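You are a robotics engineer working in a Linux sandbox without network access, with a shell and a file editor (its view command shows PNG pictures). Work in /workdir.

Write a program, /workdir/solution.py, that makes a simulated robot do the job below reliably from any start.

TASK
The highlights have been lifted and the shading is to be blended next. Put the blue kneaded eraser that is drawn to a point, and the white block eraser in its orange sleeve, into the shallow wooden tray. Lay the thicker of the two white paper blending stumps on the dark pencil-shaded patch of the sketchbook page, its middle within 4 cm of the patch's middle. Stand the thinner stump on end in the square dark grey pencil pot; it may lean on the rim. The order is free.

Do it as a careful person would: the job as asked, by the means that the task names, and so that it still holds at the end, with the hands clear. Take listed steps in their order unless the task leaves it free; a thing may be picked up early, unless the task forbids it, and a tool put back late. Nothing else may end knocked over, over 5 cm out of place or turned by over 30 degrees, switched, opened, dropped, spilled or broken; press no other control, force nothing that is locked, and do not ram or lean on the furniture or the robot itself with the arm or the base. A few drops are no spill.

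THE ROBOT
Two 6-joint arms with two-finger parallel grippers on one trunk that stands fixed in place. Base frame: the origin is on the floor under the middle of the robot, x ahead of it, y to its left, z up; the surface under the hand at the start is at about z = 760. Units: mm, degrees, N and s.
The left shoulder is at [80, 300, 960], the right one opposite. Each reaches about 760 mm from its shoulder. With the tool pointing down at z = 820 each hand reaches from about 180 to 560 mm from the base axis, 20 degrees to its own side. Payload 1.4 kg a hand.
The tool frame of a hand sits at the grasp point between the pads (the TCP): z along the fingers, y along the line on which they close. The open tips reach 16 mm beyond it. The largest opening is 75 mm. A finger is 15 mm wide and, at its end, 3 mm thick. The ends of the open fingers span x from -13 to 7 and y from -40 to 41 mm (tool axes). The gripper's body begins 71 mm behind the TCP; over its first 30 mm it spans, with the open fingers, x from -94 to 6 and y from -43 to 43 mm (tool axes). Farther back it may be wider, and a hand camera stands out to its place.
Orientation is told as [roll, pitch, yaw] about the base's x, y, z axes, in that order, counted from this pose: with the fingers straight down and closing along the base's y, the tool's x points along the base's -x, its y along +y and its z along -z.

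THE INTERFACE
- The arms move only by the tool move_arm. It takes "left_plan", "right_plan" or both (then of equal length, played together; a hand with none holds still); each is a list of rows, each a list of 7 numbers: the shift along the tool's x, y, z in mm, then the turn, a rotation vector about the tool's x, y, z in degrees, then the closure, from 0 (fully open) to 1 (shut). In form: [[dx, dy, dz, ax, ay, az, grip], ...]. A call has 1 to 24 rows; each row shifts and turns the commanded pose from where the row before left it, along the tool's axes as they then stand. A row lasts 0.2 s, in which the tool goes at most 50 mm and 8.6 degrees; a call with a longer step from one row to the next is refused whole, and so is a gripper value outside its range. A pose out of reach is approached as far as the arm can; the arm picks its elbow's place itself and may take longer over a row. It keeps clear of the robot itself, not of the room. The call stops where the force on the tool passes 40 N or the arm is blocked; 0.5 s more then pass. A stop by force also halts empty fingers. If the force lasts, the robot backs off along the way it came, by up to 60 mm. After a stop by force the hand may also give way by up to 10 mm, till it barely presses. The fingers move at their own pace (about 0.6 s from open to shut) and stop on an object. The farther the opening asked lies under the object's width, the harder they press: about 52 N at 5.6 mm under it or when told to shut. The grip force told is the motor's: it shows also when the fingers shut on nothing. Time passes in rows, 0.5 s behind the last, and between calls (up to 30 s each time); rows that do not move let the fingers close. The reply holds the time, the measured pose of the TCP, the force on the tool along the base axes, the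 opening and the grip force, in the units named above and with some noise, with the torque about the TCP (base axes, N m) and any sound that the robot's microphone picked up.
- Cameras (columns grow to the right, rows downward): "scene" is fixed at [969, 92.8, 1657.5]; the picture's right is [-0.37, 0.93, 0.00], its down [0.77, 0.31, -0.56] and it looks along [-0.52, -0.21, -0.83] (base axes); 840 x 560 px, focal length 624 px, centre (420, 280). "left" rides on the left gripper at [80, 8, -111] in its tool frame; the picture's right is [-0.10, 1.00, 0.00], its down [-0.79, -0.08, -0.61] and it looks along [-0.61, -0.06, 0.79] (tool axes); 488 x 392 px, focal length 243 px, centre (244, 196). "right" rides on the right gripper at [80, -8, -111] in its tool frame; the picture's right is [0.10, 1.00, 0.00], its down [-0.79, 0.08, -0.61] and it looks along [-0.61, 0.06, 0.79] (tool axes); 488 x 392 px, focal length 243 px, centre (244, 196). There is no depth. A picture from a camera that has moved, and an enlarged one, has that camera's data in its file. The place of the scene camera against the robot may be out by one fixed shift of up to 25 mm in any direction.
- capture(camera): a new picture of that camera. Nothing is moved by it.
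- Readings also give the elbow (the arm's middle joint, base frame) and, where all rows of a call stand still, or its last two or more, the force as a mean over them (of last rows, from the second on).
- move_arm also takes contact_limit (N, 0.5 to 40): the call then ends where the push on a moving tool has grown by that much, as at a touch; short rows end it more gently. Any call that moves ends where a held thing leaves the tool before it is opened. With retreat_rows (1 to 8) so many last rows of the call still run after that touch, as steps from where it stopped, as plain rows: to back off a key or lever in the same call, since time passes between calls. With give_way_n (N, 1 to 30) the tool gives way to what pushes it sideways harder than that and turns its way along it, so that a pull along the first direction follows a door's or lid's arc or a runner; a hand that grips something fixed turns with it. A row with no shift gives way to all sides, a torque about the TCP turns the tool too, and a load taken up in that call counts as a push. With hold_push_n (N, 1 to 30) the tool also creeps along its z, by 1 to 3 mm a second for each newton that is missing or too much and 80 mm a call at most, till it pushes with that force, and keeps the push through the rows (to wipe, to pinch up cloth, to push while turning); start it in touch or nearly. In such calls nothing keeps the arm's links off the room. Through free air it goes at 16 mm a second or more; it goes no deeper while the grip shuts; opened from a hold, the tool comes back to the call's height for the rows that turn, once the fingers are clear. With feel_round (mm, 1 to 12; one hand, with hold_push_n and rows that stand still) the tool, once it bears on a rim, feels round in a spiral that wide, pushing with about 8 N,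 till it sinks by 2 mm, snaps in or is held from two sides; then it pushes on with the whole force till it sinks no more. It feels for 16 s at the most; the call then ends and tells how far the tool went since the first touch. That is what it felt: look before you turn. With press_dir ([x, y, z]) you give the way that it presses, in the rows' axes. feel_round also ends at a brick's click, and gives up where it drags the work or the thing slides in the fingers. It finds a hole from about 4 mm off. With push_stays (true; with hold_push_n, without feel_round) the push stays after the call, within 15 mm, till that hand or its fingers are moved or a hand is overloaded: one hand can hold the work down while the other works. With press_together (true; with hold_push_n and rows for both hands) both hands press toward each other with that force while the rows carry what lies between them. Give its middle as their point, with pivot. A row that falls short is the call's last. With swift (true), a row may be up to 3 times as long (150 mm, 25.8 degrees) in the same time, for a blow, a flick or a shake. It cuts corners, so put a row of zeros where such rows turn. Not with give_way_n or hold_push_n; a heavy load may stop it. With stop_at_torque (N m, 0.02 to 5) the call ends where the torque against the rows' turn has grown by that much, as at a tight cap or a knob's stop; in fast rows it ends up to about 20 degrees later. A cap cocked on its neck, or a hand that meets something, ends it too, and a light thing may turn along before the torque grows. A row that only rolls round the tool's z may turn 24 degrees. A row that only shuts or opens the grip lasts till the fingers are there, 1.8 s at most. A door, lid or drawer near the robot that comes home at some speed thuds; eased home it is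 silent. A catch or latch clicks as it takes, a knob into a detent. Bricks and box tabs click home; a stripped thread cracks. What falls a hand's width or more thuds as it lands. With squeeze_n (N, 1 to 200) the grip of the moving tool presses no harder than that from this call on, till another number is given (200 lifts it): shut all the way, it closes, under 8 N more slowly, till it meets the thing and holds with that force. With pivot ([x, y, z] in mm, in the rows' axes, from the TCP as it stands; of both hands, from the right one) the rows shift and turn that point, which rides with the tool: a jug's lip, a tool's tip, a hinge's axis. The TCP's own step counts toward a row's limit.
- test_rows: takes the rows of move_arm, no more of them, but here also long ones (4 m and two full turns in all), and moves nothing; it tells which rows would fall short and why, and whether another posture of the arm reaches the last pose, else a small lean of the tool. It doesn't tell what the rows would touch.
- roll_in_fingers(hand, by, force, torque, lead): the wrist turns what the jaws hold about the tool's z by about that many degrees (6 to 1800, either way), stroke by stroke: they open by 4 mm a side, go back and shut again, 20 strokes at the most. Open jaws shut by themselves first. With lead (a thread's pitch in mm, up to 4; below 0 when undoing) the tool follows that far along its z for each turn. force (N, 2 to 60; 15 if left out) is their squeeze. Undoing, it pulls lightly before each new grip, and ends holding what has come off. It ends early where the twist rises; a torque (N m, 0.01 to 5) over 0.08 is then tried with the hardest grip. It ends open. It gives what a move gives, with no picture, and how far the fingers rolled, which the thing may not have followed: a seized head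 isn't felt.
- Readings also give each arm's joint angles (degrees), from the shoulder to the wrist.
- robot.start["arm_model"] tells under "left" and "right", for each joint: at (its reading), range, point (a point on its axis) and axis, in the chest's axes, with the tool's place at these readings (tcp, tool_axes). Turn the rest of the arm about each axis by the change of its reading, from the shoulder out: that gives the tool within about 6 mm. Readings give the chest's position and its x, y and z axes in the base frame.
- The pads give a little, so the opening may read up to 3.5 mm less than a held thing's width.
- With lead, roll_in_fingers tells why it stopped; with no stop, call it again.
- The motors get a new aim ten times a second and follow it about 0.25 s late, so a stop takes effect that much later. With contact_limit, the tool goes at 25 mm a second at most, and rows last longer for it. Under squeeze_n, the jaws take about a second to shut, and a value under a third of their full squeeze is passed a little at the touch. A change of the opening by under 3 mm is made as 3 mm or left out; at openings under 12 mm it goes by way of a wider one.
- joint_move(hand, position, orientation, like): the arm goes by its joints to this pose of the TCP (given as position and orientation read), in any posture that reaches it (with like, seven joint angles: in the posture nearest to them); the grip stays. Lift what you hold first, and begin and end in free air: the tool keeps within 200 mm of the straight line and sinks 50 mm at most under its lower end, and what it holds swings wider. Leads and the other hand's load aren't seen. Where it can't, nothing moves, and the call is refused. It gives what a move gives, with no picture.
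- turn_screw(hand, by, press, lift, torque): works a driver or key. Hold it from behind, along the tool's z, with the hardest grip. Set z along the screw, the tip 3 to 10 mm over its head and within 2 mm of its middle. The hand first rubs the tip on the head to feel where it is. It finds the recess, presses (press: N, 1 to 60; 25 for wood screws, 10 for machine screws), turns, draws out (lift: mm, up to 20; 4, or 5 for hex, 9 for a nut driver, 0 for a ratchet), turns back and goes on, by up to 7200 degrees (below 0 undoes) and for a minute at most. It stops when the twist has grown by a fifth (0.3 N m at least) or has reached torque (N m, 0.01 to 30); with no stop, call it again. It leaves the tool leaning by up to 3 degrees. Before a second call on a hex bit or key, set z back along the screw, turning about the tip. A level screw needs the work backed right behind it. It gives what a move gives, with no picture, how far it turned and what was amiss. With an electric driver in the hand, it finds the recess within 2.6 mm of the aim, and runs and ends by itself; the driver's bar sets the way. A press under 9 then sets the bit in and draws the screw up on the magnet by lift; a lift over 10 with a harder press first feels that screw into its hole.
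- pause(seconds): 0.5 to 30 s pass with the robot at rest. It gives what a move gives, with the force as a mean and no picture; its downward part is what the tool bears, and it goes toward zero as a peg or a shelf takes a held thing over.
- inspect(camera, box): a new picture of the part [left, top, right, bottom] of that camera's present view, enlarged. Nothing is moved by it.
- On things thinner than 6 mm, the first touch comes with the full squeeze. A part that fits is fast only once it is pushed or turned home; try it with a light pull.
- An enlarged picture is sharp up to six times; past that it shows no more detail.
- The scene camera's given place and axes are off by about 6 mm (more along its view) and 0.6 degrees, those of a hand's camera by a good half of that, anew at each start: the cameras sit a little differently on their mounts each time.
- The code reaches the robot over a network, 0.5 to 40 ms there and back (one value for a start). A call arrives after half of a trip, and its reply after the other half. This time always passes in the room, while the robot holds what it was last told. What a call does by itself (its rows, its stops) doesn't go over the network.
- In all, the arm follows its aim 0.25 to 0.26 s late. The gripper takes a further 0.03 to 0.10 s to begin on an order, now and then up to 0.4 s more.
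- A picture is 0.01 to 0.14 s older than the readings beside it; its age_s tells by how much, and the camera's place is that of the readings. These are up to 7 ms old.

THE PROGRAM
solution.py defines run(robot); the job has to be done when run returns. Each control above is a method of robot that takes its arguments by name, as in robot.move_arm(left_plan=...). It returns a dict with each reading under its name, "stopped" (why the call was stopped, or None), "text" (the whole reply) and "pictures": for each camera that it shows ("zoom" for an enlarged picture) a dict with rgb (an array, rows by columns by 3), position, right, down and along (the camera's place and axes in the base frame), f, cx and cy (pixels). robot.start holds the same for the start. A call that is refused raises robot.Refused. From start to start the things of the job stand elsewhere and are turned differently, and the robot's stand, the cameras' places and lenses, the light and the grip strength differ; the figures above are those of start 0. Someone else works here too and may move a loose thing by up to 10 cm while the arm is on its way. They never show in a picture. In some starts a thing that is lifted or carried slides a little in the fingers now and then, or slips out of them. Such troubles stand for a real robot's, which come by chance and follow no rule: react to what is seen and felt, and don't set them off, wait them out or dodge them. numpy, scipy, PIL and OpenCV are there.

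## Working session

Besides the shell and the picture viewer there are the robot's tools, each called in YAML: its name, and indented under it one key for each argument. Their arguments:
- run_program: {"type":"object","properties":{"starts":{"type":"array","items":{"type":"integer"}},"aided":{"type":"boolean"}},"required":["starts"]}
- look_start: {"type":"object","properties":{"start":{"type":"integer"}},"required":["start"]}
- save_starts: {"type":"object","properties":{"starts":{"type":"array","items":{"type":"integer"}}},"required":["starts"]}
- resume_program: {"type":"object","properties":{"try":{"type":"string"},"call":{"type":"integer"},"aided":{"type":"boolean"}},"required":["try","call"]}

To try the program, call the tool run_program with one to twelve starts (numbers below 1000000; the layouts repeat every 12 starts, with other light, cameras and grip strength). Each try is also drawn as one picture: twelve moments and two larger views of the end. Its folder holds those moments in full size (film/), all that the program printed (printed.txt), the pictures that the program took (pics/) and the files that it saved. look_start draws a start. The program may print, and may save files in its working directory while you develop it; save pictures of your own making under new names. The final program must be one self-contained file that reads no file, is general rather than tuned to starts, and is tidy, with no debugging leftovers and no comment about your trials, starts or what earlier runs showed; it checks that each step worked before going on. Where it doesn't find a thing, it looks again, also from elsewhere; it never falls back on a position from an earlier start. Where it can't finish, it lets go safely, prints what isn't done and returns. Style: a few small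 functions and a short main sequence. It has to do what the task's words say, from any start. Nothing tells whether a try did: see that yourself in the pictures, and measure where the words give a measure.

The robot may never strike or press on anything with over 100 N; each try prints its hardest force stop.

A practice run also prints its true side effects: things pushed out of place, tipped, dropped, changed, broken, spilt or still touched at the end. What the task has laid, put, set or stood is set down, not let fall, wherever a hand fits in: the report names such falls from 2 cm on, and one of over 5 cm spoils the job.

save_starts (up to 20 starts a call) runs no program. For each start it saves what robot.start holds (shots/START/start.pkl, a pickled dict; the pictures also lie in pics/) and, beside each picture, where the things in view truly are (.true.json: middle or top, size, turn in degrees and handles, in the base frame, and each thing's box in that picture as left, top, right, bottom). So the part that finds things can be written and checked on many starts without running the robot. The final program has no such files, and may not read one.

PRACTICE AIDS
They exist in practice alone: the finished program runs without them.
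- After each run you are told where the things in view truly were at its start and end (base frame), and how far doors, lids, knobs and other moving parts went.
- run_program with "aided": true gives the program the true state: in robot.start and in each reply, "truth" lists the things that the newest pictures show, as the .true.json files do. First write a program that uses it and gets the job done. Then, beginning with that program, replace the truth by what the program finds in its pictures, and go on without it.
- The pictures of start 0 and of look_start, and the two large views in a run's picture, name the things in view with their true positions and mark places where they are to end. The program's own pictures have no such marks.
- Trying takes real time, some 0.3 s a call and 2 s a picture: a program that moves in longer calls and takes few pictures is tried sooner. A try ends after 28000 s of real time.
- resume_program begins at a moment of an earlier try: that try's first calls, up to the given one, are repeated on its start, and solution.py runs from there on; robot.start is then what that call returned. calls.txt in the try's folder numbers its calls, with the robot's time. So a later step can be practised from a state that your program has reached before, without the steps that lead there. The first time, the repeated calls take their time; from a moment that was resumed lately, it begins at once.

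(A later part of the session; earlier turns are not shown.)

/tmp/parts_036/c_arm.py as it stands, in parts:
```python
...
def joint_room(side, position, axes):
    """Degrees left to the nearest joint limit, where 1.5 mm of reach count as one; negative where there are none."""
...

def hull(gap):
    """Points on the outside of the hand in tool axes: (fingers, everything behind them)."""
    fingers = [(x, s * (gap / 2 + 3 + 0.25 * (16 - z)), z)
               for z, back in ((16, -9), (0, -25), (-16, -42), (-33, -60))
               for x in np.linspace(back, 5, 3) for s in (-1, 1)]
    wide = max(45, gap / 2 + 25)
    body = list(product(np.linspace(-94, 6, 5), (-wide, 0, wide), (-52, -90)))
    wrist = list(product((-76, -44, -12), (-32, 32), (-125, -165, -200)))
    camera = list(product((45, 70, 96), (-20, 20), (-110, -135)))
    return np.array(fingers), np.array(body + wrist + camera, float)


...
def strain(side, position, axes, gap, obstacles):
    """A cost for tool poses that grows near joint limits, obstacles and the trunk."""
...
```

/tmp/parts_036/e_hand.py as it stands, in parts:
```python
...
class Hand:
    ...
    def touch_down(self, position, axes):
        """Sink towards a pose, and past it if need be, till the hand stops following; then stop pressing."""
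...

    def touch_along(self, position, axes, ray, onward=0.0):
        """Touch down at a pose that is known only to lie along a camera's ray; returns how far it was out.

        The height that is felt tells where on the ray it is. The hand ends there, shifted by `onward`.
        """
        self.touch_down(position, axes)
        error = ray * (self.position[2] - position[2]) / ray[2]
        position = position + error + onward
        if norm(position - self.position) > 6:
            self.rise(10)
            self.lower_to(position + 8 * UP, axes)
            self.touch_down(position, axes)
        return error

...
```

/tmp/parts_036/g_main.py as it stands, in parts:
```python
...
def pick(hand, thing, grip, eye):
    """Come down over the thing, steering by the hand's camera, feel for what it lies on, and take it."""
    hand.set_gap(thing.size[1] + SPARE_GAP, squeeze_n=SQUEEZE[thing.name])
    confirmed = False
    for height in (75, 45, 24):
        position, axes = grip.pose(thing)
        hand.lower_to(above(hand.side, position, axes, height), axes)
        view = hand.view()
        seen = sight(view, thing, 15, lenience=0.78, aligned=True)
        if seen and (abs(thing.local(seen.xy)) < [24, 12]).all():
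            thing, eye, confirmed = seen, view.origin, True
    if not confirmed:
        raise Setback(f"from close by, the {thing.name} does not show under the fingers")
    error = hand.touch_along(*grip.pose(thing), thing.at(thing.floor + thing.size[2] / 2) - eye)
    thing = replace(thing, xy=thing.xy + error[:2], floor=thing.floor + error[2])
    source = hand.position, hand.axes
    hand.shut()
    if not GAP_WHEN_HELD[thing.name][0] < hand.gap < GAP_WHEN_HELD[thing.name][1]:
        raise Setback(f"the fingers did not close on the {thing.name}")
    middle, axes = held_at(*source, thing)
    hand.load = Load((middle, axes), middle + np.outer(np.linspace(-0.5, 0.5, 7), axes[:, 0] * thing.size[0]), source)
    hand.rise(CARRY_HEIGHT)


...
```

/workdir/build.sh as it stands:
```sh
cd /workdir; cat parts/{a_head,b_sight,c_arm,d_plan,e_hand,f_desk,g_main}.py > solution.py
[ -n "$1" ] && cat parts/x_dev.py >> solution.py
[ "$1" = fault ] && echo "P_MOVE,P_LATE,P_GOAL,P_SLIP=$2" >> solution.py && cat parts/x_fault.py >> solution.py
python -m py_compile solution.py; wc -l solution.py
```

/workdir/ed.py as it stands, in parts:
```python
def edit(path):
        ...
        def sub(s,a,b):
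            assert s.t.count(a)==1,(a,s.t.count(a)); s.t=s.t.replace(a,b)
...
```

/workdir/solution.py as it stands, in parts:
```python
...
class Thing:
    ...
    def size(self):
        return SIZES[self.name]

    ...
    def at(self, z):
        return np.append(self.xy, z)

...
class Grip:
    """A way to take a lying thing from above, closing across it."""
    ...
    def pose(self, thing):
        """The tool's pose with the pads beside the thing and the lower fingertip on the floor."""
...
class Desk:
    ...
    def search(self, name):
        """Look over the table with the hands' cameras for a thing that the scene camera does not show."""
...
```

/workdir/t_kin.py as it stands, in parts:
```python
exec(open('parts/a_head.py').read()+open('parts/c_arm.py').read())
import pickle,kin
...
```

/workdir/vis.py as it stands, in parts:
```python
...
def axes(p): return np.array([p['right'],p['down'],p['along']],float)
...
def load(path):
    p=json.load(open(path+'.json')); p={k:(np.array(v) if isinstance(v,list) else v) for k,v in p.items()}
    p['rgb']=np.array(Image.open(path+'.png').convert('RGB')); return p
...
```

```bash
cd /workdir; cut -c1-230 runs/037_start2140/dbg.txt | sed -n '1,200p' | grep -n -A60 "plan thick" | head -90
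```

```text
28:102 plan thick stump right -50 180 40 6 
29-105  recog thick 0.80 (-7,-7,4) 24.0
30-109  sight pick thick 0.72 (-8,-8,4)
31-112  sight pick thick 0.63 (-17,-8,4)
32-115  sight pick None
33-122  touch [ 4.  2. -9.] 36.0
34-123 SETBACK a pose is out of reach
35-132  sight survey knead 1.00 (3,4,0)
36-132  sight survey block 1.00 (-6,1,-2)
37-132 survey [  4. -14.] ['block', 'knead'] headp 0.77 [516. 304.] -4|tray 1.00 (8,-3,-0)|patch 1.00 [609. 103.] 84|pot 0.98 (-7,2,2)|knead 1.00 (3,4,0)|block 1.00 (-6,1,-2)|thick 0.83 (-1,-6,-0)|thin  0.79 (7,-2,1)
38:132 plan thick stump right -50 180 40 6 
39-135  recog thick 0.77 (-6,-7,3) 24.0
40-139  sight pick thick 0.85 (-3,-6,3)
41-142  sight pick thick 0.65 (-5,-5,3)
42-145  sight pick None
43-152  touch [  2.   2. -10.] 36.0
44-153 SETBACK a pose is out of reach
45-162  sight survey knead 1.00 (6,5,0)
46-162  sight survey block 1.00 (-6,4,-3)
47-162 survey [  7. -13.] ['block', 'knead'] headp 0.76 [548. 316.] -4|tray 0.99 (8,-8,0)|patch 1.00 [612. 102.] 83|pot 0.99 (-8,5,1)|knead 1.00 (6,5,0)|block 1.00 (-6,4,-3)|thick 0.75 (-4,-7,-0)|thin  0.84 (12,-4,1)
48:162 plan thick stump right -50 180 40 6 
49-165  recog thick 0.83 (-30,-12,4) 16.0
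50:165 plan thick stump right -50 180 46 6 
51-167  recog thick 0.84 (-33,-9,4) 16.0
52-171  sight pick thick 0.57 (-43,-10,3)
53-174  sight pick thick 0.60 (-34,-6,3)
54-177  sight pick thick 0.52 (-56,-15,1)
55-177 SETBACK a pose is out of reach
56-186  sight survey knead 1.00 (9,5,0)
57-186  sight survey block 1.00 (-7,7,-3)
58-186 survey [ 10. -12.] ['block', 'knead'] headp 0.75 [546. 315.] -6|tray 0.99 (11,-9,-1)|patch 1.00 [614. 103.] 84|pot 0.98 (-9,8,1)|knead 1.00 (9,5,0)|block 1.00 (-7,7,-3)|thick 0.67 (-7,-8,-0)|thin  0.83 (11,-8,2)
59:186 plan thick stump right -50 180 46 0 
60-189  recog thick 0.57 (-32,-10,3) 16.0
61:189 plan thick stump right -50 180 46 6 
62-191  recog thick 0.77 (-33,-10,3) 16.0
63-195  sight pick thick 0.61 (-23,-6,4)
64-198  sight pick None
65-201  sight pick thick 0.51 (-45,-14,0)
66-201 SETBACK a pose is out of reach
67-210  sight survey knead 1.00 (10,4,0)
68-210  sight survey block 1.00 (-7,8,-3)
69-210 survey [ 11. -12.] ['block', 'knead'] headp 0.76 [543. 308.] -5|tray 1.00 (13,-9,-0)|patch 1.00 [615. 104.] 83|pot 0.98 (-9,9,2)|knead 1.00 (10,4,0)|block 1.00 (-7,8,-3)|thick 0.61 (-8,-8,-1)|thin  0.84 (11,-8,1)
70:210 plan thick stump right -50 180 46 0 
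71-213  recog thick 0.62 (-27,-11,4) 16.0
72-217  sight pick thick 0.66 (-25,-8,3)
73-220  sight pick None
74-223  sight pick None
75-227 MOVED phone [4. 2. 0.] transfer/transfer/pick/touch_along/touch_down/reach/follow/play
76-230  touch [ 6.  4. -0.] 36.0
77-237  touch [ 5.  1. -1.] 36.0
78-240  gap 10.5
79-242  recog patch 0.63 [615. 105.] 76 16.0
80-250  touch [ 3.  3. 18.] 10.5
81-259  sight survey knead 1.00 (11,5,0)
82-259  sight survey block 1.00 (-7,8,-3)
83-259  sight survey thick 0.98 (-13,-5,0)
84-259 survey [ 12. -12.] ['block', 'knead', 'thick'] headp 0.74 [563. 308.] -11|tray 1.00 (10,-11,-0)|patch 0.47 [620.  99.] 77|pot 0.98 (-10,10,1)|knead 1.00 (11,5,0)|block 1.00 (-7,8,-3)|thick 0.98 (-13,-5,0)|thin  0.81 (12,-9,0)
85-259 plan thin stump left -42 0 0 0 
86-262  recog thin  1.00 (-10,3,-2) 0.0
87-266  sight pick thin  0.73 (-9,6,-2)
88-269  sight pick thin  0.77 (-9,7,-1)
89-272  sight pick thin  0.77 (-10,9,-0)
90-280  touch [-0.  2.  1.] 32.0
91-283  gap 6.8
92-289  sight sight_pot pot 0.98 (-8,7,1)
93-289  foot [ 5.  7. -5.] [450. 184. 919.] {'centre': [456.0, 175.0, 976.0], 'yaw': 141.0, 'tilt': 80, 'foot_top_z': [911.0, 1041.0]}
94-296  sight sight_pot pot 0.94 (-8,6,1)
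95-296  foot [ 4.  6. -4.] [441. 176. 883.] {'centre': [449.0, 167.0, 940.0], 'yaw': 144.0, 'tilt': 79, 'foot_top_z': [876.0, 1005.0]}
96-307  touch [ 1. -2.  1.] 6.8
97-315  touch [ 1. -2. -0.] 6.8
98-325  sight survey knead 1.00 (11,4,0)
99-325  sight survey block 1.00 (-7,9,-2)
100-325  sight survey thick 0.99 (-13,-5,1)
101-325 survey [ 12. -12.] ['block', 'knead', 'thick', 'thin '] headp 0.75 [551. 317.] -10|tray 0.99 (9,-11,1)|patch 0.50 [622.  99.] 77|pot 0.94 (-9,10,2)|knead 1.00 (11,4,0)|block 1.00 (-7,9,-2)|thick 0.99 (-13,-5,1)
102-325 end kneaded eraser [49. -0.] 771.0 None
103-325 end block eraser [-33.  -2.] 770.0 [764.0, 777.0]
104-325 end thick stump [613.0, 92.0, 771.0] 771.0 [763.0, 779.0]
105-325 end thin stump [26. 26.] 827.0 [763.0, 890.0]
```

```bash
cd /workdir && cut -c1-230 runs/037_start2141/dbg.txt | grep -A40 "plan thin" | head -60; echo ------; cut -c1-230 runs/037_start2146/dbg.txt | head -40; echo -----; cut -c1-230 runs/037_start2138/dbg.txt | grep -A40 "plan thin" | head -50
```

```text
143 plan thin stump right -42 0 -18 0 
145  recog None None
145 SETBACK the thin stump is not where it was
150  sight survey knead 1.00 (0,2,0)
150  sight survey block 1.00 (-4,-2,-2)
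150  sight survey thick 0.91 (3,1,1)
150 survey [ 34. -20.] ['block', 'knead', 'thick'] tray 0.94 (-7,-4,1)|patch 1.00 [ 384. -150.] 87|pot 1.00 (1,-8,0)|knead 1.00 (0,2,0)|block 1.00 (-4,-2,-2)|thick 0.91 (3,1,1)|thin  0.64 (-508,-36,39)
150 plan thin stump right 42 180 -18 0 
153  recog None None
153 SETBACK the thin stump is not where it was
159  sight survey knead 1.00 (1,2,0)
159  sight survey block 1.00 (-4,-2,-3)
159  sight survey thick 0.91 (1,1,1)
159 survey [ 34. -20.] ['block', 'knead', 'thick'] tray 0.94 (-7,-3,1)|patch 1.00 [ 384. -150.] 87|pot 0.99 (1,-8,0)|knead 1.00 (1,2,0)|block 1.00 (-4,-2,-3)|thick 0.91 (1,1,1)|thin  0.57 (-509,-37,38)
159 plan thin stump right -42 0 0 0 
161  recog None None
161 SETBACK the thin stump is not where it was
166  sight survey knead 1.00 (0,2,0)
166  sight survey block 1.00 (-4,-2,-2)
166  sight survey thick 0.90 (2,0,1)
166 survey [ 34. -20.] ['block', 'knead', 'thick'] tray 0.94 (-7,-4,0)|patch 1.00 [ 384. -150.] 87|pot 1.00 (1,-8,0)|knead 1.00 (0,2,0)|block 1.00 (-4,-2,-2)|thick 0.90 (2,0,1)
168 plan thin stump left -42 0 0 0 
171  recog thin  1.00 (-6,-13,-0) 0.0
175  sight pick thin  0.77 (-9,-11,-1)
178  sight pick thin  0.77 (-11,-9,-0)
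181  sight pick thin  0.77 (-13,-7,-1)
188  touch [ 1. -0.  2.] 33.0
191  gap 6.8
198  sight sight_pot pot 1.00 (3,-5,0)
198  foot [ 14.  11. -13.] [633. 121. 917.] {'centre': [648.0, 121.0, 959.0], 'yaw': 152.0, 'tilt': 72, 'foot_top_z': [896.0, 1022.0]}
205  sight sight_pot pot 0.97 (2,-6,-2)
205  foot [11. 17. -8.] [613. 112. 889.] {'centre': [630.0, 115.0, 932.0], 'yaw': 152.0, 'tilt': 72, 'foot_top_z': [869.0, 995.0]}
215  touch [ 2. -1.  6.] 6.8
223  touch [ 1. -1. -0.] 6.8
233  sight survey knead 1.00 (0,2,0)
233  sight survey block 1.00 (-4,-2,-2)
233  sight survey thick 0.92 (3,0,1)
233 survey [ 34. -20.] ['block', 'knead', 'thick', 'thin '] tray 0.94 (-7,-5,1)|patch 1.00 [ 384. -150.] 87|pot 0.95 (1,-9,-1)|knead 1.00 (0,2,0)|block 1.00 (-4,-2,-2)|thick 0.92 (3,0,1)
233 end kneaded eraser [37. -1.] 771.0 None
233 end block eraser [-46.  -1.] 770.0 [764.0, 777.0]
233 end thick stump [388.0, -165.0, 771.0] 771.0 [765.0, 777.0]
233 end thin stump [-24. -24.] 826.0 [763.0, 888.0]
------
6 survey [0. 0.] [] tray 1.00 (-30,-5,1)|patch 0.89 [ 349. -108.] 85|pot 0.98 (-6,-24,0)|knead 1.00 (-32,-3,0)|block 1.00 (16,26,-2)|thick 0.89 (31,9,-1)|thin  1.00 (-14,28,-0)
6 plan kneaded eraser right 0 180 10 0 
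9  recog knead 1.00 (11,11,0) 8.0
13  sight pick knead 1.00 (9,6,0)
16  sight pick knead 1.00 (5,6,0)
19  sight pick knead 1.00 (3,8,0)
28  touch [-0. -1. -3.] 47.9
31  gap 21.1
31 SETBACK the hand cannot set the kneaded eraser down there
46  touch [-1.  0. -0.] 21.1
55 survey [36. 21.] [] tray 1.00 (7,16,1)|patch 0.89 [385. -87.] 84|pot 0.93 (-14,17,2)|knead 0.99 (-3,-15,0)|block 1.00 (11,-16,-2)|thick 0.90 (-6,-13,-1)|thin  1.00 (20,4,-0)
55 plan kneaded eraser left 0 0 10 0 
58  recog knead 1.00 (1,-11,0) 0.0
62  sight pick knead 1.00 (-1,-9,0)
65  sight pick knead 1.00 (-3,-9,0)
68  sight pick knead 1.00 (-3,-8,0)
73  touch [-1.  0.  5.] 47.9
76  gap 21.1
78  recog tray 0.74 (-12,5,-3) -8.0
89 STOP stopped in row 1 (left hand): the held thing left the tool; the commanded pose is now the measured one transfer/transfer/lay/set_down/touch_down/follow/play
89  touch [ 1. -1. -0.] 21.1
98  sight survey knead 1.00 (3,-13,0)
98 survey [31. 15.] ['knead'] tray 1.00 (1,11,2)|patch 1.00 [379. -92.] 86|pot 0.98 (-9,10,-0)|knead 1.00 (3,-13,0)|block 1.00 (10,-8,-2)|thick 0.91 (-1,-7,-1)|thin  1.00 (13,6,-0)
98 plan block eraser left 10 0 0 0 
100  recog block 1.00 (6,5,-3) 0.0
104  sight pick block 1.00 (7,4,-2)
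107  sight pick block 1.00 (7,2,-1)
110  sight pick block 1.00 (8,1,-2)
120  touch [-0. -0. -4.] 45.5
123  gap 20.5
125  recog tray 0.77 (-8,4,1) -8.0
136  touch [-2.  1.  2.] 20.1
145  sight survey knead 1.00 (11,-8,0)
145  sight survey block 1.00 (11,-6,-2)
145 survey [22. 11.] ['block', 'knead'] tray 1.00 (-7,5,1)|patch 1.00 [371. -97.] 86|pot 0.96 (-9,1,0)|knead 1.00 (11,-8,0)|block 1.00 (11,-6,-2)|thick 0.93 (8,-3,-1)|thin  1.00 (5,12,-0)
145 plan thick stump right 0 180 0 0 
147  recog thick 0.71 (-7,-5,2) 0.0
151  sight pick thick 0.71 (-8,-2,5)
154  sight pick thick 0.72 (-6,-3,4)
157  sight pick thick 0.70 (-5,-1,3)
-----
146 plan thin stump left -42 180 30 0 
149  recog thin  1.00 (6,-12,1) 8.0
153  sight pick thin  1.00 (-0,-12,2)
156  sight pick thin  1.00 (-4,-12,2)
159  sight pick thin  1.00 (-3,-10,2)
167  touch [-1.  0. -0.] 32.9
170  gap 6.6
177  sight sight_pot pot 0.96 (-5,-1,1)
177  foot [-6. 13. -6.] [560.  30. 918.] {'centre': [563.0, 53.0, 970.0], 'yaw': -121.0, 'tilt': 79, 'foot_top_z': [905.0, 1034.0]}
177 SETBACK a pose is out of reach
192  touch [ 0.  0. -1.] 6.6
201  sight survey knead 1.00 (4,4,0)
201  sight survey block 1.00 (-3,-4,-3)
201  sight survey thick 0.99 (-4,0,1)
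201 survey [  6. -18.] ['block', 'knead', 'thick'] headp 1.00 [ 744. -153.] -9|tray 0.99 (-3,-11,0)|patch 1.00 [ 332. -194.] 86|pot 0.98 (-8,-0,-1)|knead 1.00 (4,4,0)|block 1.00 (-3,-4,-3)|thick 0.99 (-4,0,1)|thin  1.00 (4,5,-1)
201 plan thin stump left -42 180 30 -6 
204  recog thin  1.00 (8,-12,1) 8.0
208  sight pick thin  1.00 (1,-12,2)
211  sight pick thin  1.00 (-2,-9,2)
214  sight pick thin  1.00 (-3,-8,2)
222  touch [-2.  0. -2.] 31.6
225  gap 6.5
232  sight sight_pot pot 0.96 (0,4,-3)
232  foot [-2.  9. -6.] [561.  22. 917.] {'centre': [563.0, 44.0, 970.0], 'yaw': -121.0, 'tilt': 81, 'foot_top_z': [905.0, 1035.0]}
239  sight sight_pot pot 0.95 (0,4,-1)
239  foot [-6.  3.  1.] [563.  11. 888.] {'centre': [564.0, 33.0, 939.0], 'yaw': -119.0, 'tilt': 81, 'foot_top_z': [874.0, 1004.0]}
250  touch [1. 2. 6.] 6.5
258  touch [ 1. -0. -1.] 6.5
268  sight survey knead 1.00 (3,-2,0)
268  sight survey block 1.00 (-0,2,-2)
268  sight survey thick 0.90 (4,2,-0)
268 survey [  7. -24.] ['block', 'knead', 'thick', 'thin '] headp 1.00 [ 773. -184.] -5|tray 1.00 (-5,-8,-1)|patch 1.00 [ 332. -202.] 85|pot 0.95 (-3,3,1)|knead 1.00 (3,-2,0)|block 1.00 (-0,2,-2)|thick 0.90 (4,2,-0)
268 end kneaded eraser [ 44. -12.] 771.0 None
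268 end block eraser [-44.  -1.] 770.0 [764.0, 777.0]
268 end thick stump [332.0, -207.0, 771.0] 771.0 [763.0, 779.0]
268 end thin stump [-25. -14.] 828.0 [763.0, 892.0]
```

```bash
cd /workdir && cp -r parts /tmp/parts_037 && cat > /tmp/e.py <<'EOF'
from ed import edit
with edit('parts/c_arm.py') as e:
    e.sub('''def hull(gap):''','''def reachable(side, position, axes, leeway):
    """The position, moved by as little of the leeway, either way, as the arm needs to get there."""
    options = position + np.outer(sorted(np.linspace(-1, 1, 31), key=abs), leeway)
    return options[np.argmax(joint_room(side, options, axes[None]) > 0)]


def hull(gap):''')
with edit('parts/e_hand.py') as e:
    e.sub('''    def touch_along(self, position, axes, ray, onward=0.0):
        """Touch down at a pose that is known only to lie along a camera's ray; returns how far it was out.

        The height that is felt tells where on the ray it is. The hand ends there, shifted by `onward`.
        """
        self.touch_down(position, axes)
        error = ray * (self.position[2] - position[2]) / ray[2]
        position = position + error + onward
''','''    def touch_along(self, position, axes, ray, onward=0.0, leeway=0.0):
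        """Touch down at a pose that is known only to lie along a camera's ray; returns how far it was out.

        The height that is felt tells where on the ray it is. The hand ends there, shifted by `onward`,
        and by some of the `leeway` where the arm is too short.
        """
        self.touch_down(reachable(self.side, position, axes, leeway), axes)
        error = ray * (self.position[2] - position[2]) / ray[2]
        position = reachable(self.side, position + error + onward, axes, leeway)
''')
with edit('parts/g_main.py') as e:
    e.sub('''    error = hand.touch_along(*grip.pose(thing), thing.at(thing.floor + thing.size[2] / 2) - eye)
''','''    error = hand.touch_along(*grip.pose(thing), thing.at(thing.floor + thing.size[2] / 2) - eye,
                             leeway=0.2 * thing.size[0] * thing.axis)
''')
EOF
python -c "import sys; sys.path.insert(0,'.'); exec(open('/tmp/e.py').read())" && bash build.sh dev && python - <<'EOF'
import os
os.chdir('/tmp')
import sys; sys.path.insert(0,'/workdir')
import solution as S, numpy as np, pickle
t=S.Thing('thick stump',np.array([685.,-25]),178.)
for lean in (40,46):
  for roll in (0,6,12):
    g=S.Grip('right',-50,180,lean,roll)
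    for sh in (50,-50):
      for flip in (0,180):
        g=S.Grip('right',sh,flip,lean,roll if flip else -roll)
        p,a=g.pose(t); r=S.joint_room('right',p,a)
        if r>-5: print(vars(g),round(float(r),1),S.strain('right',p[None],a[None],36,[]))
t=S.Thing('thick stump',np.array([720.,-25]),178.)
g=S.Grip('right',50,0,46,-6); p,a=g.pose(t)
print(p,S.reachable('right',p,a,29*t.axis),S.reachable('right',p,a,0.0))
st=pickle.load(open('/workdir/shots/0/start.pkl','rb'))
print([j['range'] for j in st['arm_model']['right']['joints']] if 'joints' in st['arm_model']['right'] else st['arm_model']['right'].keys())
EOF
```

```text
1231 solution.py
{'side': 'right', 'shift': 50, 'flip': 0, 'lean': 40, 'roll': 0} 5.9 [1.05335507]
{'side': 'right', 'shift': 50, 'flip': 0, 'lean': 40, 'roll': -6} -4.8 [inf]
{'side': 'right', 'shift': 50, 'flip': 0, 'lean': 46, 'roll': 0} 19.8 [1.32455461]
{'side': 'right', 'shift': 50, 'flip': 0, 'lean': 46, 'roll': -6} 13.2 [1.59829441]
{'side': 'right', 'shift': 50, 'flip': 0, 'lean': 46, 'roll': -12} 6.2 [2.39406707]
[656.25270968 -21.66835003 779.51215559] [644.65977609 -21.26351586 779.51215559] [656.25270968 -21.66835003 779.51215559]
dict_keys(['at', 'range', 'point', 'axis', 'slides', 'tcp', 'tool_axes'])
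```

run_program:
  starts: [2140,2068,2152,2164,2176,2188]
  aided: true

```text
start 2140: the program ran to its end; ended at 320 s after 220 calls; force stops 0; side effects: none; picture: runs/038_start2140/film.png
truly, at the start (base frame, mm): pointed kneaded eraser middle [613.0, 102.0, 773.0]; wooden tool tray middle [462.0, -117.0, 769.0], turned 82.0 degrees; white block eraser middle [330.0, -84.0, 766.0], turned -16.0 degrees; thick blending stump middle [685.0, -25.0, 771.0], turned 178.0 degrees; sketchbook middle [724.0, -20.0, 763.0], turned 177.0 degrees; thin blending stump middle [223.0, -17.0, 764.0], turned 106.0 degrees; pencil pot middle [439.0, 175.0, 809.0], turned -91.0 degrees; plain ear cup middle [580.0, 299.0, 801.0], turned to 0.0 degrees (shut 0.0, open 95.0); folding headphones middle [618.0, 312.0, 784.0], turned -90.0 degrees; keyed ear cup middle [672.0, 321.0, 800.0], turned to 0.0 degrees (shut 0.0, open 95.0); sketchbook cover middle [693.0, -450.0, 755.0], turned to -2.0 degrees (shut 180.0, open 0.0); mobile phone middle [745.0, 94.0, 771.0], turned 177.0 degrees; eraser case lid middle [697.0, 580.0, 787.0], turned to -0.0 degrees (shut 0.0, open 120.0); eraser case middle [700.0, 580.0, 773.0], turned -90.0 degrees
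truly, at the end (base frame, mm): pointed kneaded eraser middle [483.0, -74.0, 771.0]; wooden tool tray middle [466.0, -116.0, 769.0], turned 82.0 degrees; white block eraser middle [461.0, -150.0, 770.0], turned -86.0 degrees; thick blending stump middle [614.0, 76.0, 771.0], turned -136.0 degrees; sketchbook middle [724.0, -20.0, 763.0], turned 177.0 degrees; thin blending stump middle [468.0, 150.0, 827.0], turned 128.0 degrees; pencil pot middle [441.0, 174.0, 809.0], turned -89.0 degrees
truly, parts that move: plain ear cup turns from 0 (shut) to 95 (open) degrees: 0 at the start, 0 to 0 on the way, 0 at the end; keyed ear cup turns from 0 (shut) to 95 (open) degrees: 0 at the start, 0 to 0 on the way, 0 at the end; sketchbook cover turns from 180 (shut) to 0 (open) degrees: -2 at the start, -2 to -2 on the way, -2 at the end; eraser case lid turns from 0 (shut) to 120 (open) degrees: -0 at the start, -0 to -0 on the way, -0 at the end; phone volume key slides from 0 (shut) to 1 (open) mm: -0 at the start, -0 to -0 on the way, -0 at the end; phone power key slides from 0 (shut) to 1 (open) mm: -0 at the start, -0 to -0 on the way, -0 at the end; headphones power key slides from 0 (shut) to 1 (open) mm: -0 at the start, -0 to -0 on the way, -0 at the end
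The kneaded eraser is at the tray.
The block eraser is at the tray.
The thick stump is at the patch.
The thin stump is at the pot.

start 2068: the program ran to its end; ended at 316 s after 212 calls; force stops 0; side effects: none; picture: runs/038_start2068/film.png
truly, at the start (base frame, mm): pointed kneaded eraser middle [613.0, 102.0, 773.0]; wooden tool tray middle [462.0, -117.0, 769.0], turned 82.0 degrees; white block eraser middle [330.0, -84.0, 766.0], turned -16.0 degrees; thick blending stump middle [685.0, -25.0, 771.0], turned 178.0 degrees; sketchbook middle [724.0, -20.0, 763.0], turned 177.0 degrees; thin blending stump middle [223.0, -17.0, 764.0], turned 106.0 degrees; pencil pot middle [439.0, 175.0, 809.0], turned -91.0 degrees; plain ear cup middle [580.0, 299.0, 801.0], turned to 0.0 degrees (shut 0.0, open 95.0); folding headphones middle [618.0, 312.0, 784.0], turned -90.0 degrees; white eraser chip middle [616.0, 252.0, 762.0], turned -90.0 degrees; keyed ear cup middle [672.0, 321.0, 800.0], turned to 0.0 degrees (shut 0.0, open 95.0); sketchbook cover middle [693.0, -450.0, 755.0], turned to -2.0 degrees (shut 180.0, open 0.0); mobile phone middle [745.0, 94.0, 771.0], turned 177.0 degrees; eraser case lid middle [697.0, 580.0, 787.0], turned to -0.0 degrees (shut 0.0, open 120.0); eraser case middle [700.0, 580.0, 773.0], turned -90.0 degrees
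truly, at the end (base frame, mm): pointed kneaded eraser middle [475.0, -86.0, 771.0]; wooden tool tray middle [465.0, -115.0, 769.0], turned 82.0 degrees; white block eraser middle [458.0, -150.0, 770.0], turned -40.0 degrees; thick blending stump middle [609.0, 81.0, 771.0], turned -126.0 degrees; sketchbook middle [724.0, -20.0, 763.0], turned 177.0 degrees; thin blending stump middle [464.0, 150.0, 826.0], turned 134.0 degrees; pencil pot middle [439.0, 175.0, 809.0], turned -91.0 degrees
truly, parts that move: plain ear cup turns from 0 (shut) to 95 (open) degrees: 0 at the start, 0 to 0 on the way, 0 at the end; keyed ear cup turns from 0 (shut) to 95 (open) degrees: 0 at the start, 0 to 0 on the way, 0 at the end; sketchbook cover turns from 180 (shut) to 0 (open) degrees: -2 at the start, -2 to -2 on the way, -2 at the end; eraser case lid turns from 0 (shut) to 120 (open) degrees: -0 at the start, -0 to -0 on the way, -0 at the end; headphones power key slides from 0 (shut) to 1 (open) mm: -0 at the start, -0 to -0 on the way, -0 at the end; phone volume key slides from 0 (shut) to 1 (open) mm: -0 at the start, -0 to -0 on the way, -0 at the end; phone power key slides from 0 (shut) to 1 (open) mm: -0 at the start, -0 to -0 on the way, -0 at the end
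The kneaded eraser is at the tray.
The block eraser is at the tray.
The thick stump is at the patch.
The thin stump is at the pot.

start 2152: the program ran to its end; ended at 315 s after 210 calls; force stops 0; side effects: none; picture: runs/038_start2152/film.png
truly, at the start (base frame, mm): pointed kneaded eraser middle [613.0, 102.0, 773.0]; wooden tool tray middle [462.0, -117.0, 769.0], turned 82.0 degrees; white block eraser middle [330.0, -84.0, 766.0], turned -16.0 degrees; thick blending stump middle [685.0, -25.0, 771.0], turned 178.0 degrees; sketchbook middle [724.0, -20.0, 763.0], turned 177.0 degrees; thin blending stump middle [223.0, -17.0, 764.0], turned 106.0 degrees; pencil pot middle [439.0, 175.0, 809.0], turned -91.0 degrees; plain ear cup middle [580.0, 299.0, 801.0], turned to 0.0 degrees (shut 0.0, open 95.0); folding headphones middle [618.0, 312.0, 784.0], turned -90.0 degrees; white eraser chip middle [616.0, 252.0, 762.0], turned -90.0 degrees; keyed ear cup middle [672.0, 321.0, 800.0], turned to 0.0 degrees (shut 0.0, open 95.0); sketchbook cover middle [693.0, -450.0, 755.0], turned to -2.0 degrees (shut 180.0, open 0.0); mobile phone middle [745.0, 94.0, 771.0], turned 177.0 degrees; eraser case lid middle [697.0, 580.0, 787.0], turned to -0.0 degrees (shut 0.0, open 120.0); eraser case middle [700.0, 580.0, 773.0], turned -90.0 degrees
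truly, at the end (base frame, mm): pointed kneaded eraser middle [468.0, -66.0, 771.0]; wooden tool tray middle [463.0, -117.0, 769.0], turned 82.0 degrees; white block eraser middle [455.0, -149.0, 770.0], turned -54.0 degrees; thick blending stump middle [594.0, 82.0, 771.0], turned -127.0 degrees; sketchbook middle [724.0, -20.0, 763.0], turned 177.0 degrees; thin blending stump middle [469.0, 149.0, 827.0], turned 128.0 degrees; pencil pot middle [441.0, 173.0, 809.0], turned -88.0 degrees
truly, parts that move: plain ear cup turns from 0 (shut) to 95 (open) degrees: 0 at the start, 0 to 0 on the way, 0 at the end; keyed ear cup turns from 0 (shut) to 95 (open) degrees: 0 at the start, 0 to 0 on the way, 0 at the end; sketchbook cover turns from 180 (shut) to 0 (open) degrees: -2 at the start, -2 to -2 on the way, -2 at the end; eraser case lid turns from 0 (shut) to 120 (open) degrees: -0 at the start, -0 to -0 on the way, -0 at the end; headphones power key slides from 0 (shut) to 1 (open) mm: -0 at the start, -0 to -0 on the way, -0 at the end; phone volume key slides from 0 (shut) to 1 (open) mm: -0 at the start, -0 to -0 on the way, -0 at the end; phone power key slides from 0 (shut) to 1 (open) mm: -0 at the start, -0 to -0 on the way, -0 at the end
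The kneaded eraser is at the tray.
The block eraser is at the tray.
The thick stump is at the patch.
The thin stump is at the pot.

start 2164: the program ran to its end; ended at 326 s after 218 calls; force stops 0; side effects: none; picture: runs/038_start2164/film.png
truly, at the start (base frame, mm): pointed kneaded eraser middle [613.0, 102.0, 773.0]; wooden tool tray middle [462.0, -117.0, 769.0], turned 82.0 degrees; white block eraser middle [330.0, -84.0, 766.0], turned -16.0 degrees; thick blending stump middle [685.0, -25.0, 771.0], turned 178.0 degrees; sketchbook middle [724.0, -20.0, 763.0], turned 177.0 degrees; thin blending stump middle [223.0, -17.0, 764.0], turned 106.0 degrees; pencil pot middle [439.0, 175.0, 809.0], turned -91.0 degrees; plain ear cup middle [580.0, 299.0, 801.0], turned to 0.0 degrees (shut 0.0, open 95.0); folding headphones middle [618.0, 312.0, 784.0], turned -90.0 degrees; white eraser chip middle [616.0, 252.0, 762.0], turned -90.0 degrees; keyed ear cup middle [672.0, 321.0, 800.0], turned to 0.0 degrees (shut 0.0, open 95.0); sketchbook cover middle [693.0, -450.0, 755.0], turned to -2.0 degrees (shut 180.0, open 0.0); mobile phone middle [745.0, 94.0, 771.0], turned 177.0 degrees; eraser case lid middle [697.0, 580.0, 787.0], turned to -0.0 degrees (shut 0.0, open 120.0); eraser case middle [700.0, 580.0, 773.0], turned -90.0 degrees
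truly, at the end (base frame, mm): pointed kneaded eraser middle [478.0, -68.0, 771.0]; wooden tool tray middle [462.0, -117.0, 769.0], turned 82.0 degrees; white block eraser middle [459.0, -148.0, 770.0], turned -84.0 degrees; thick blending stump middle [610.0, 97.0, 771.0], turned -143.0 degrees; sketchbook middle [724.0, -20.0, 763.0], turned 177.0 degrees; thin blending stump middle [465.0, 149.0, 827.0], turned 135.0 degrees; pencil pot middle [440.0, 175.0, 809.0], turned -90.0 degrees
truly, parts that move: plain ear cup turns from 0 (shut) to 95 (open) degrees: 0 at the start, 0 to 0 on the way, 0 at the end; keyed ear cup turns from 0 (shut) to 95 (open) degrees: 0 at the start, 0 to 0 on the way, 0 at the end; sketchbook cover turns from 180 (shut) to 0 (open) degrees: -2 at the start, -2 to -2 on the way, -2 at the end; eraser case lid turns from 0 (shut) to 120 (open) degrees: -0 at the start, -0 to -0 on the way, -0 at the end; phone volume key slides from 0 (shut) to 1 (open) mm: -0 at the start, -0 to -0 on the way, -0 at the end; headphones power key slides from 0 (shut) to 1 (open) mm: -0 at the start, -0 to -0 on the way, -0 at the end; phone power key slides from 0 (shut) to 1 (open) mm: -0 at the start, -0 to -0 on the way, -0 at the end
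The kneaded eraser is at the tray.
The block eraser is at the tray.
The thick stump is at the patch.
The thin stump is at the pot.

start 2176: the program ran to its end; ended at 285 s after 193 calls; force stops 0; side effects: none; picture: runs/038_start2176/film.png
truly, at the start (base frame, mm): pointed kneaded eraser middle [613.0, 102.0, 773.0]; wooden tool tray middle [462.0, -117.0, 769.0], turned 82.0 degrees; white block eraser middle [330.0, -84.0, 766.0], turned -16.0 degrees; thick blending stump middle [685.0, -25.0, 771.0], turned 178.0 degrees; sketchbook middle [724.0, -20.0, 763.0], turned 177.0 degrees; thin blending stump middle [223.0, -17.0, 764.0], turned 106.0 degrees; pencil pot middle [439.0, 175.0, 809.0], turned -91.0 degrees; plain ear cup middle [580.0, 299.0, 801.0], turned to 0.0 degrees (shut 0.0, open 95.0); folding headphones middle [618.0, 312.0, 784.0], turned -90.0 degrees; white eraser chip middle [616.0, 252.0, 762.0], turned -90.0 degrees; headphones power key middle [652.0, 311.0, 831.0], slid to -0.0 (shut 0.0, open 1.0); keyed ear cup middle [672.0, 321.0, 800.0], turned to 0.0 degrees (shut 0.0, open 95.0); sketchbook cover middle [693.0, -450.0, 755.0], turned to -2.0 degrees (shut 180.0, open 0.0); mobile phone middle [745.0, 94.0, 771.0], turned 177.0 degrees; eraser case lid middle [697.0, 580.0, 787.0], turned to -0.0 degrees (shut 0.0, open 120.0); eraser case middle [700.0, 580.0, 773.0], turned -90.0 degrees
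truly, at the end (base frame, mm): pointed kneaded eraser middle [466.0, -94.0, 771.0]; wooden tool tray middle [463.0, -117.0, 769.0], turned 82.0 degrees; white block eraser middle [459.0, -145.0, 770.0], turned -25.0 degrees; thick blending stump middle [600.0, 90.0, 771.0], turned -113.0 degrees; sketchbook middle [724.0, -20.0, 763.0], turned 177.0 degrees; thin blending stump middle [465.0, 150.0, 826.0], turned 128.0 degrees; pencil pot middle [439.0, 175.0, 809.0], turned -91.0 degrees
truly, parts that move: plain ear cup turns from 0 (shut) to 95 (open) degrees: 0 at the start, 0 to 0 on the way, 0 at the end; headphones power key slides from 0 (shut) to 1 (open) mm: -0 at the start, -0 to -0 on the way, -0 at the end; keyed ear cup turns from 0 (shut) to 95 (open) degrees: 0 at the start, 0 to 0 on the way, 0 at the end; sketchbook cover turns from 180 (shut) to 0 (open) degrees: -2 at the start, -2 to -2 on the way, -2 at the end; eraser case lid turns from 0 (shut) to 120 (open) degrees: -0 at the start, -0 to -0 on the way, -0 at the end; phone volume key slides from 0 (shut) to 1 (open) mm: -0 at the start, -0 to -0 on the way, -0 at the end; phone power key slides from 0 (shut) to 1 (open) mm: -0 at the start, -0 to -0 on the way, -0 at the end
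The kneaded eraser is at the tray.
The block eraser is at the tray.
The thick stump is at the patch.
The thin stump is at the pot.

start 2188: the program ran to its end; ended at 299 s after 197 calls; force stops 0; side effects: none; picture: runs/038_start2188/film.png
truly, at the start (base frame, mm): pointed kneaded eraser middle [613.0, 102.0, 773.0]; wooden tool tray middle [462.0, -117.0, 769.0], turned 82.0 degrees; white block eraser middle [330.0, -84.0, 766.0], turned -16.0 degrees; thick blending stump middle [685.0, -25.0, 771.0], turned 178.0 degrees; sketchbook middle [724.0, -20.0, 763.0], turned 177.0 degrees; thin blending stump middle [223.0, -17.0, 764.0], turned 106.0 degrees; pencil pot middle [439.0, 175.0, 809.0], turned -91.0 degrees; plain ear cup middle [580.0, 299.0, 801.0], turned to 0.0 degrees (shut 0.0, open 95.0); folding headphones middle [618.0, 312.0, 784.0], turned -90.0 degrees; white eraser chip middle [616.0, 252.0, 762.0], turned -90.0 degrees; keyed ear cup middle [672.0, 321.0, 800.0], turned to 0.0 degrees (shut 0.0, open 95.0); sketchbook cover middle [693.0, -450.0, 755.0], turned to -2.0 degrees (shut 180.0, open 0.0); mobile phone middle [745.0, 94.0, 771.0], turned 177.0 degrees; eraser case lid middle [697.0, 580.0, 787.0], turned to -0.0 degrees (shut 0.0, open 120.0); eraser case middle [700.0, 580.0, 773.0], turned -90.0 degrees
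truly, at the end (base frame, mm): pointed kneaded eraser middle [475.0, -73.0, 772.0]; wooden tool tray middle [467.0, -113.0, 769.0], turned 82.0 degrees; white block eraser middle [467.0, -146.0, 770.0], turned -50.0 degrees; thick blending stump middle [603.0, 93.0, 771.0], turned -128.0 degrees; sketchbook middle [725.0, -21.0, 763.0], turned 177.0 degrees; thin blending stump middle [465.0, 150.0, 827.0], turned 132.0 degrees; pencil pot middle [439.0, 175.0, 809.0], turned -91.0 degrees
truly, parts that move: plain ear cup turns from 0 (shut) to 95 (open) degrees: 0 at the start, 0 to 0 on the way, 0 at the end; keyed ear cup turns from 0 (shut) to 95 (open) degrees: 0 at the start, 0 to 0 on the way, 0 at the end; sketchbook cover turns from 180 (shut) to 0 (open) degrees: -2 at the start, -2 to -2 on the way, -2 at the end; eraser case lid turns from 0 (shut) to 120 (open) degrees: -0 at the start, -0 to -0 on the way, -0 at the end; headphones power key slides from 0 (shut) to 1 (open) mm: -0 at the start, -0 to -0 on the way, -0 at the end; phone volume key slides from 0 (shut) to 1 (open) mm: -0 at the start, -0 to -0 on the way, -0 at the end; phone power key slides from 0 (shut) to 1 (open) mm: -0 at the start, -0 to -0 on the way, -0 at the end
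The kneaded eraser is at the tray.
The block eraser is at the tray.
The thick stump is at the patch.
The thin stump is at the pot.
```

```bash
cd /workdir && bash build.sh && awk '{ if (length($0)>130) print FILENAME": "FNR": "length($0) }' solution.py; python - <<'EOF'
import ast,re,collections
src=open('/workdir/solution.py').read()
t=ast.parse(src)
names=[]
for n in ast.walk(t):
    if isinstance(n,(ast.FunctionDef,ast.ClassDef)): names.append(n.name)
    if isinstance(n,ast.Name) and isinstance(n.ctx,ast.Store): names.append(n.id)
    if isinstance(n,ast.alias): names.append(n.asname or n.name)
for n in sorted(set(names)):
    if len(re.findall(r'\b'+re.escape(n)+r'\b',src))<2: print('unused',n)
print([l for l in src.splitlines() if re.search(r'open\(|pickle|truth|dbg|start \d|trial|TODO',l)])
EOF
```

```text
1171 solution.py
solution.py: 887: 131
unused run
[]
```

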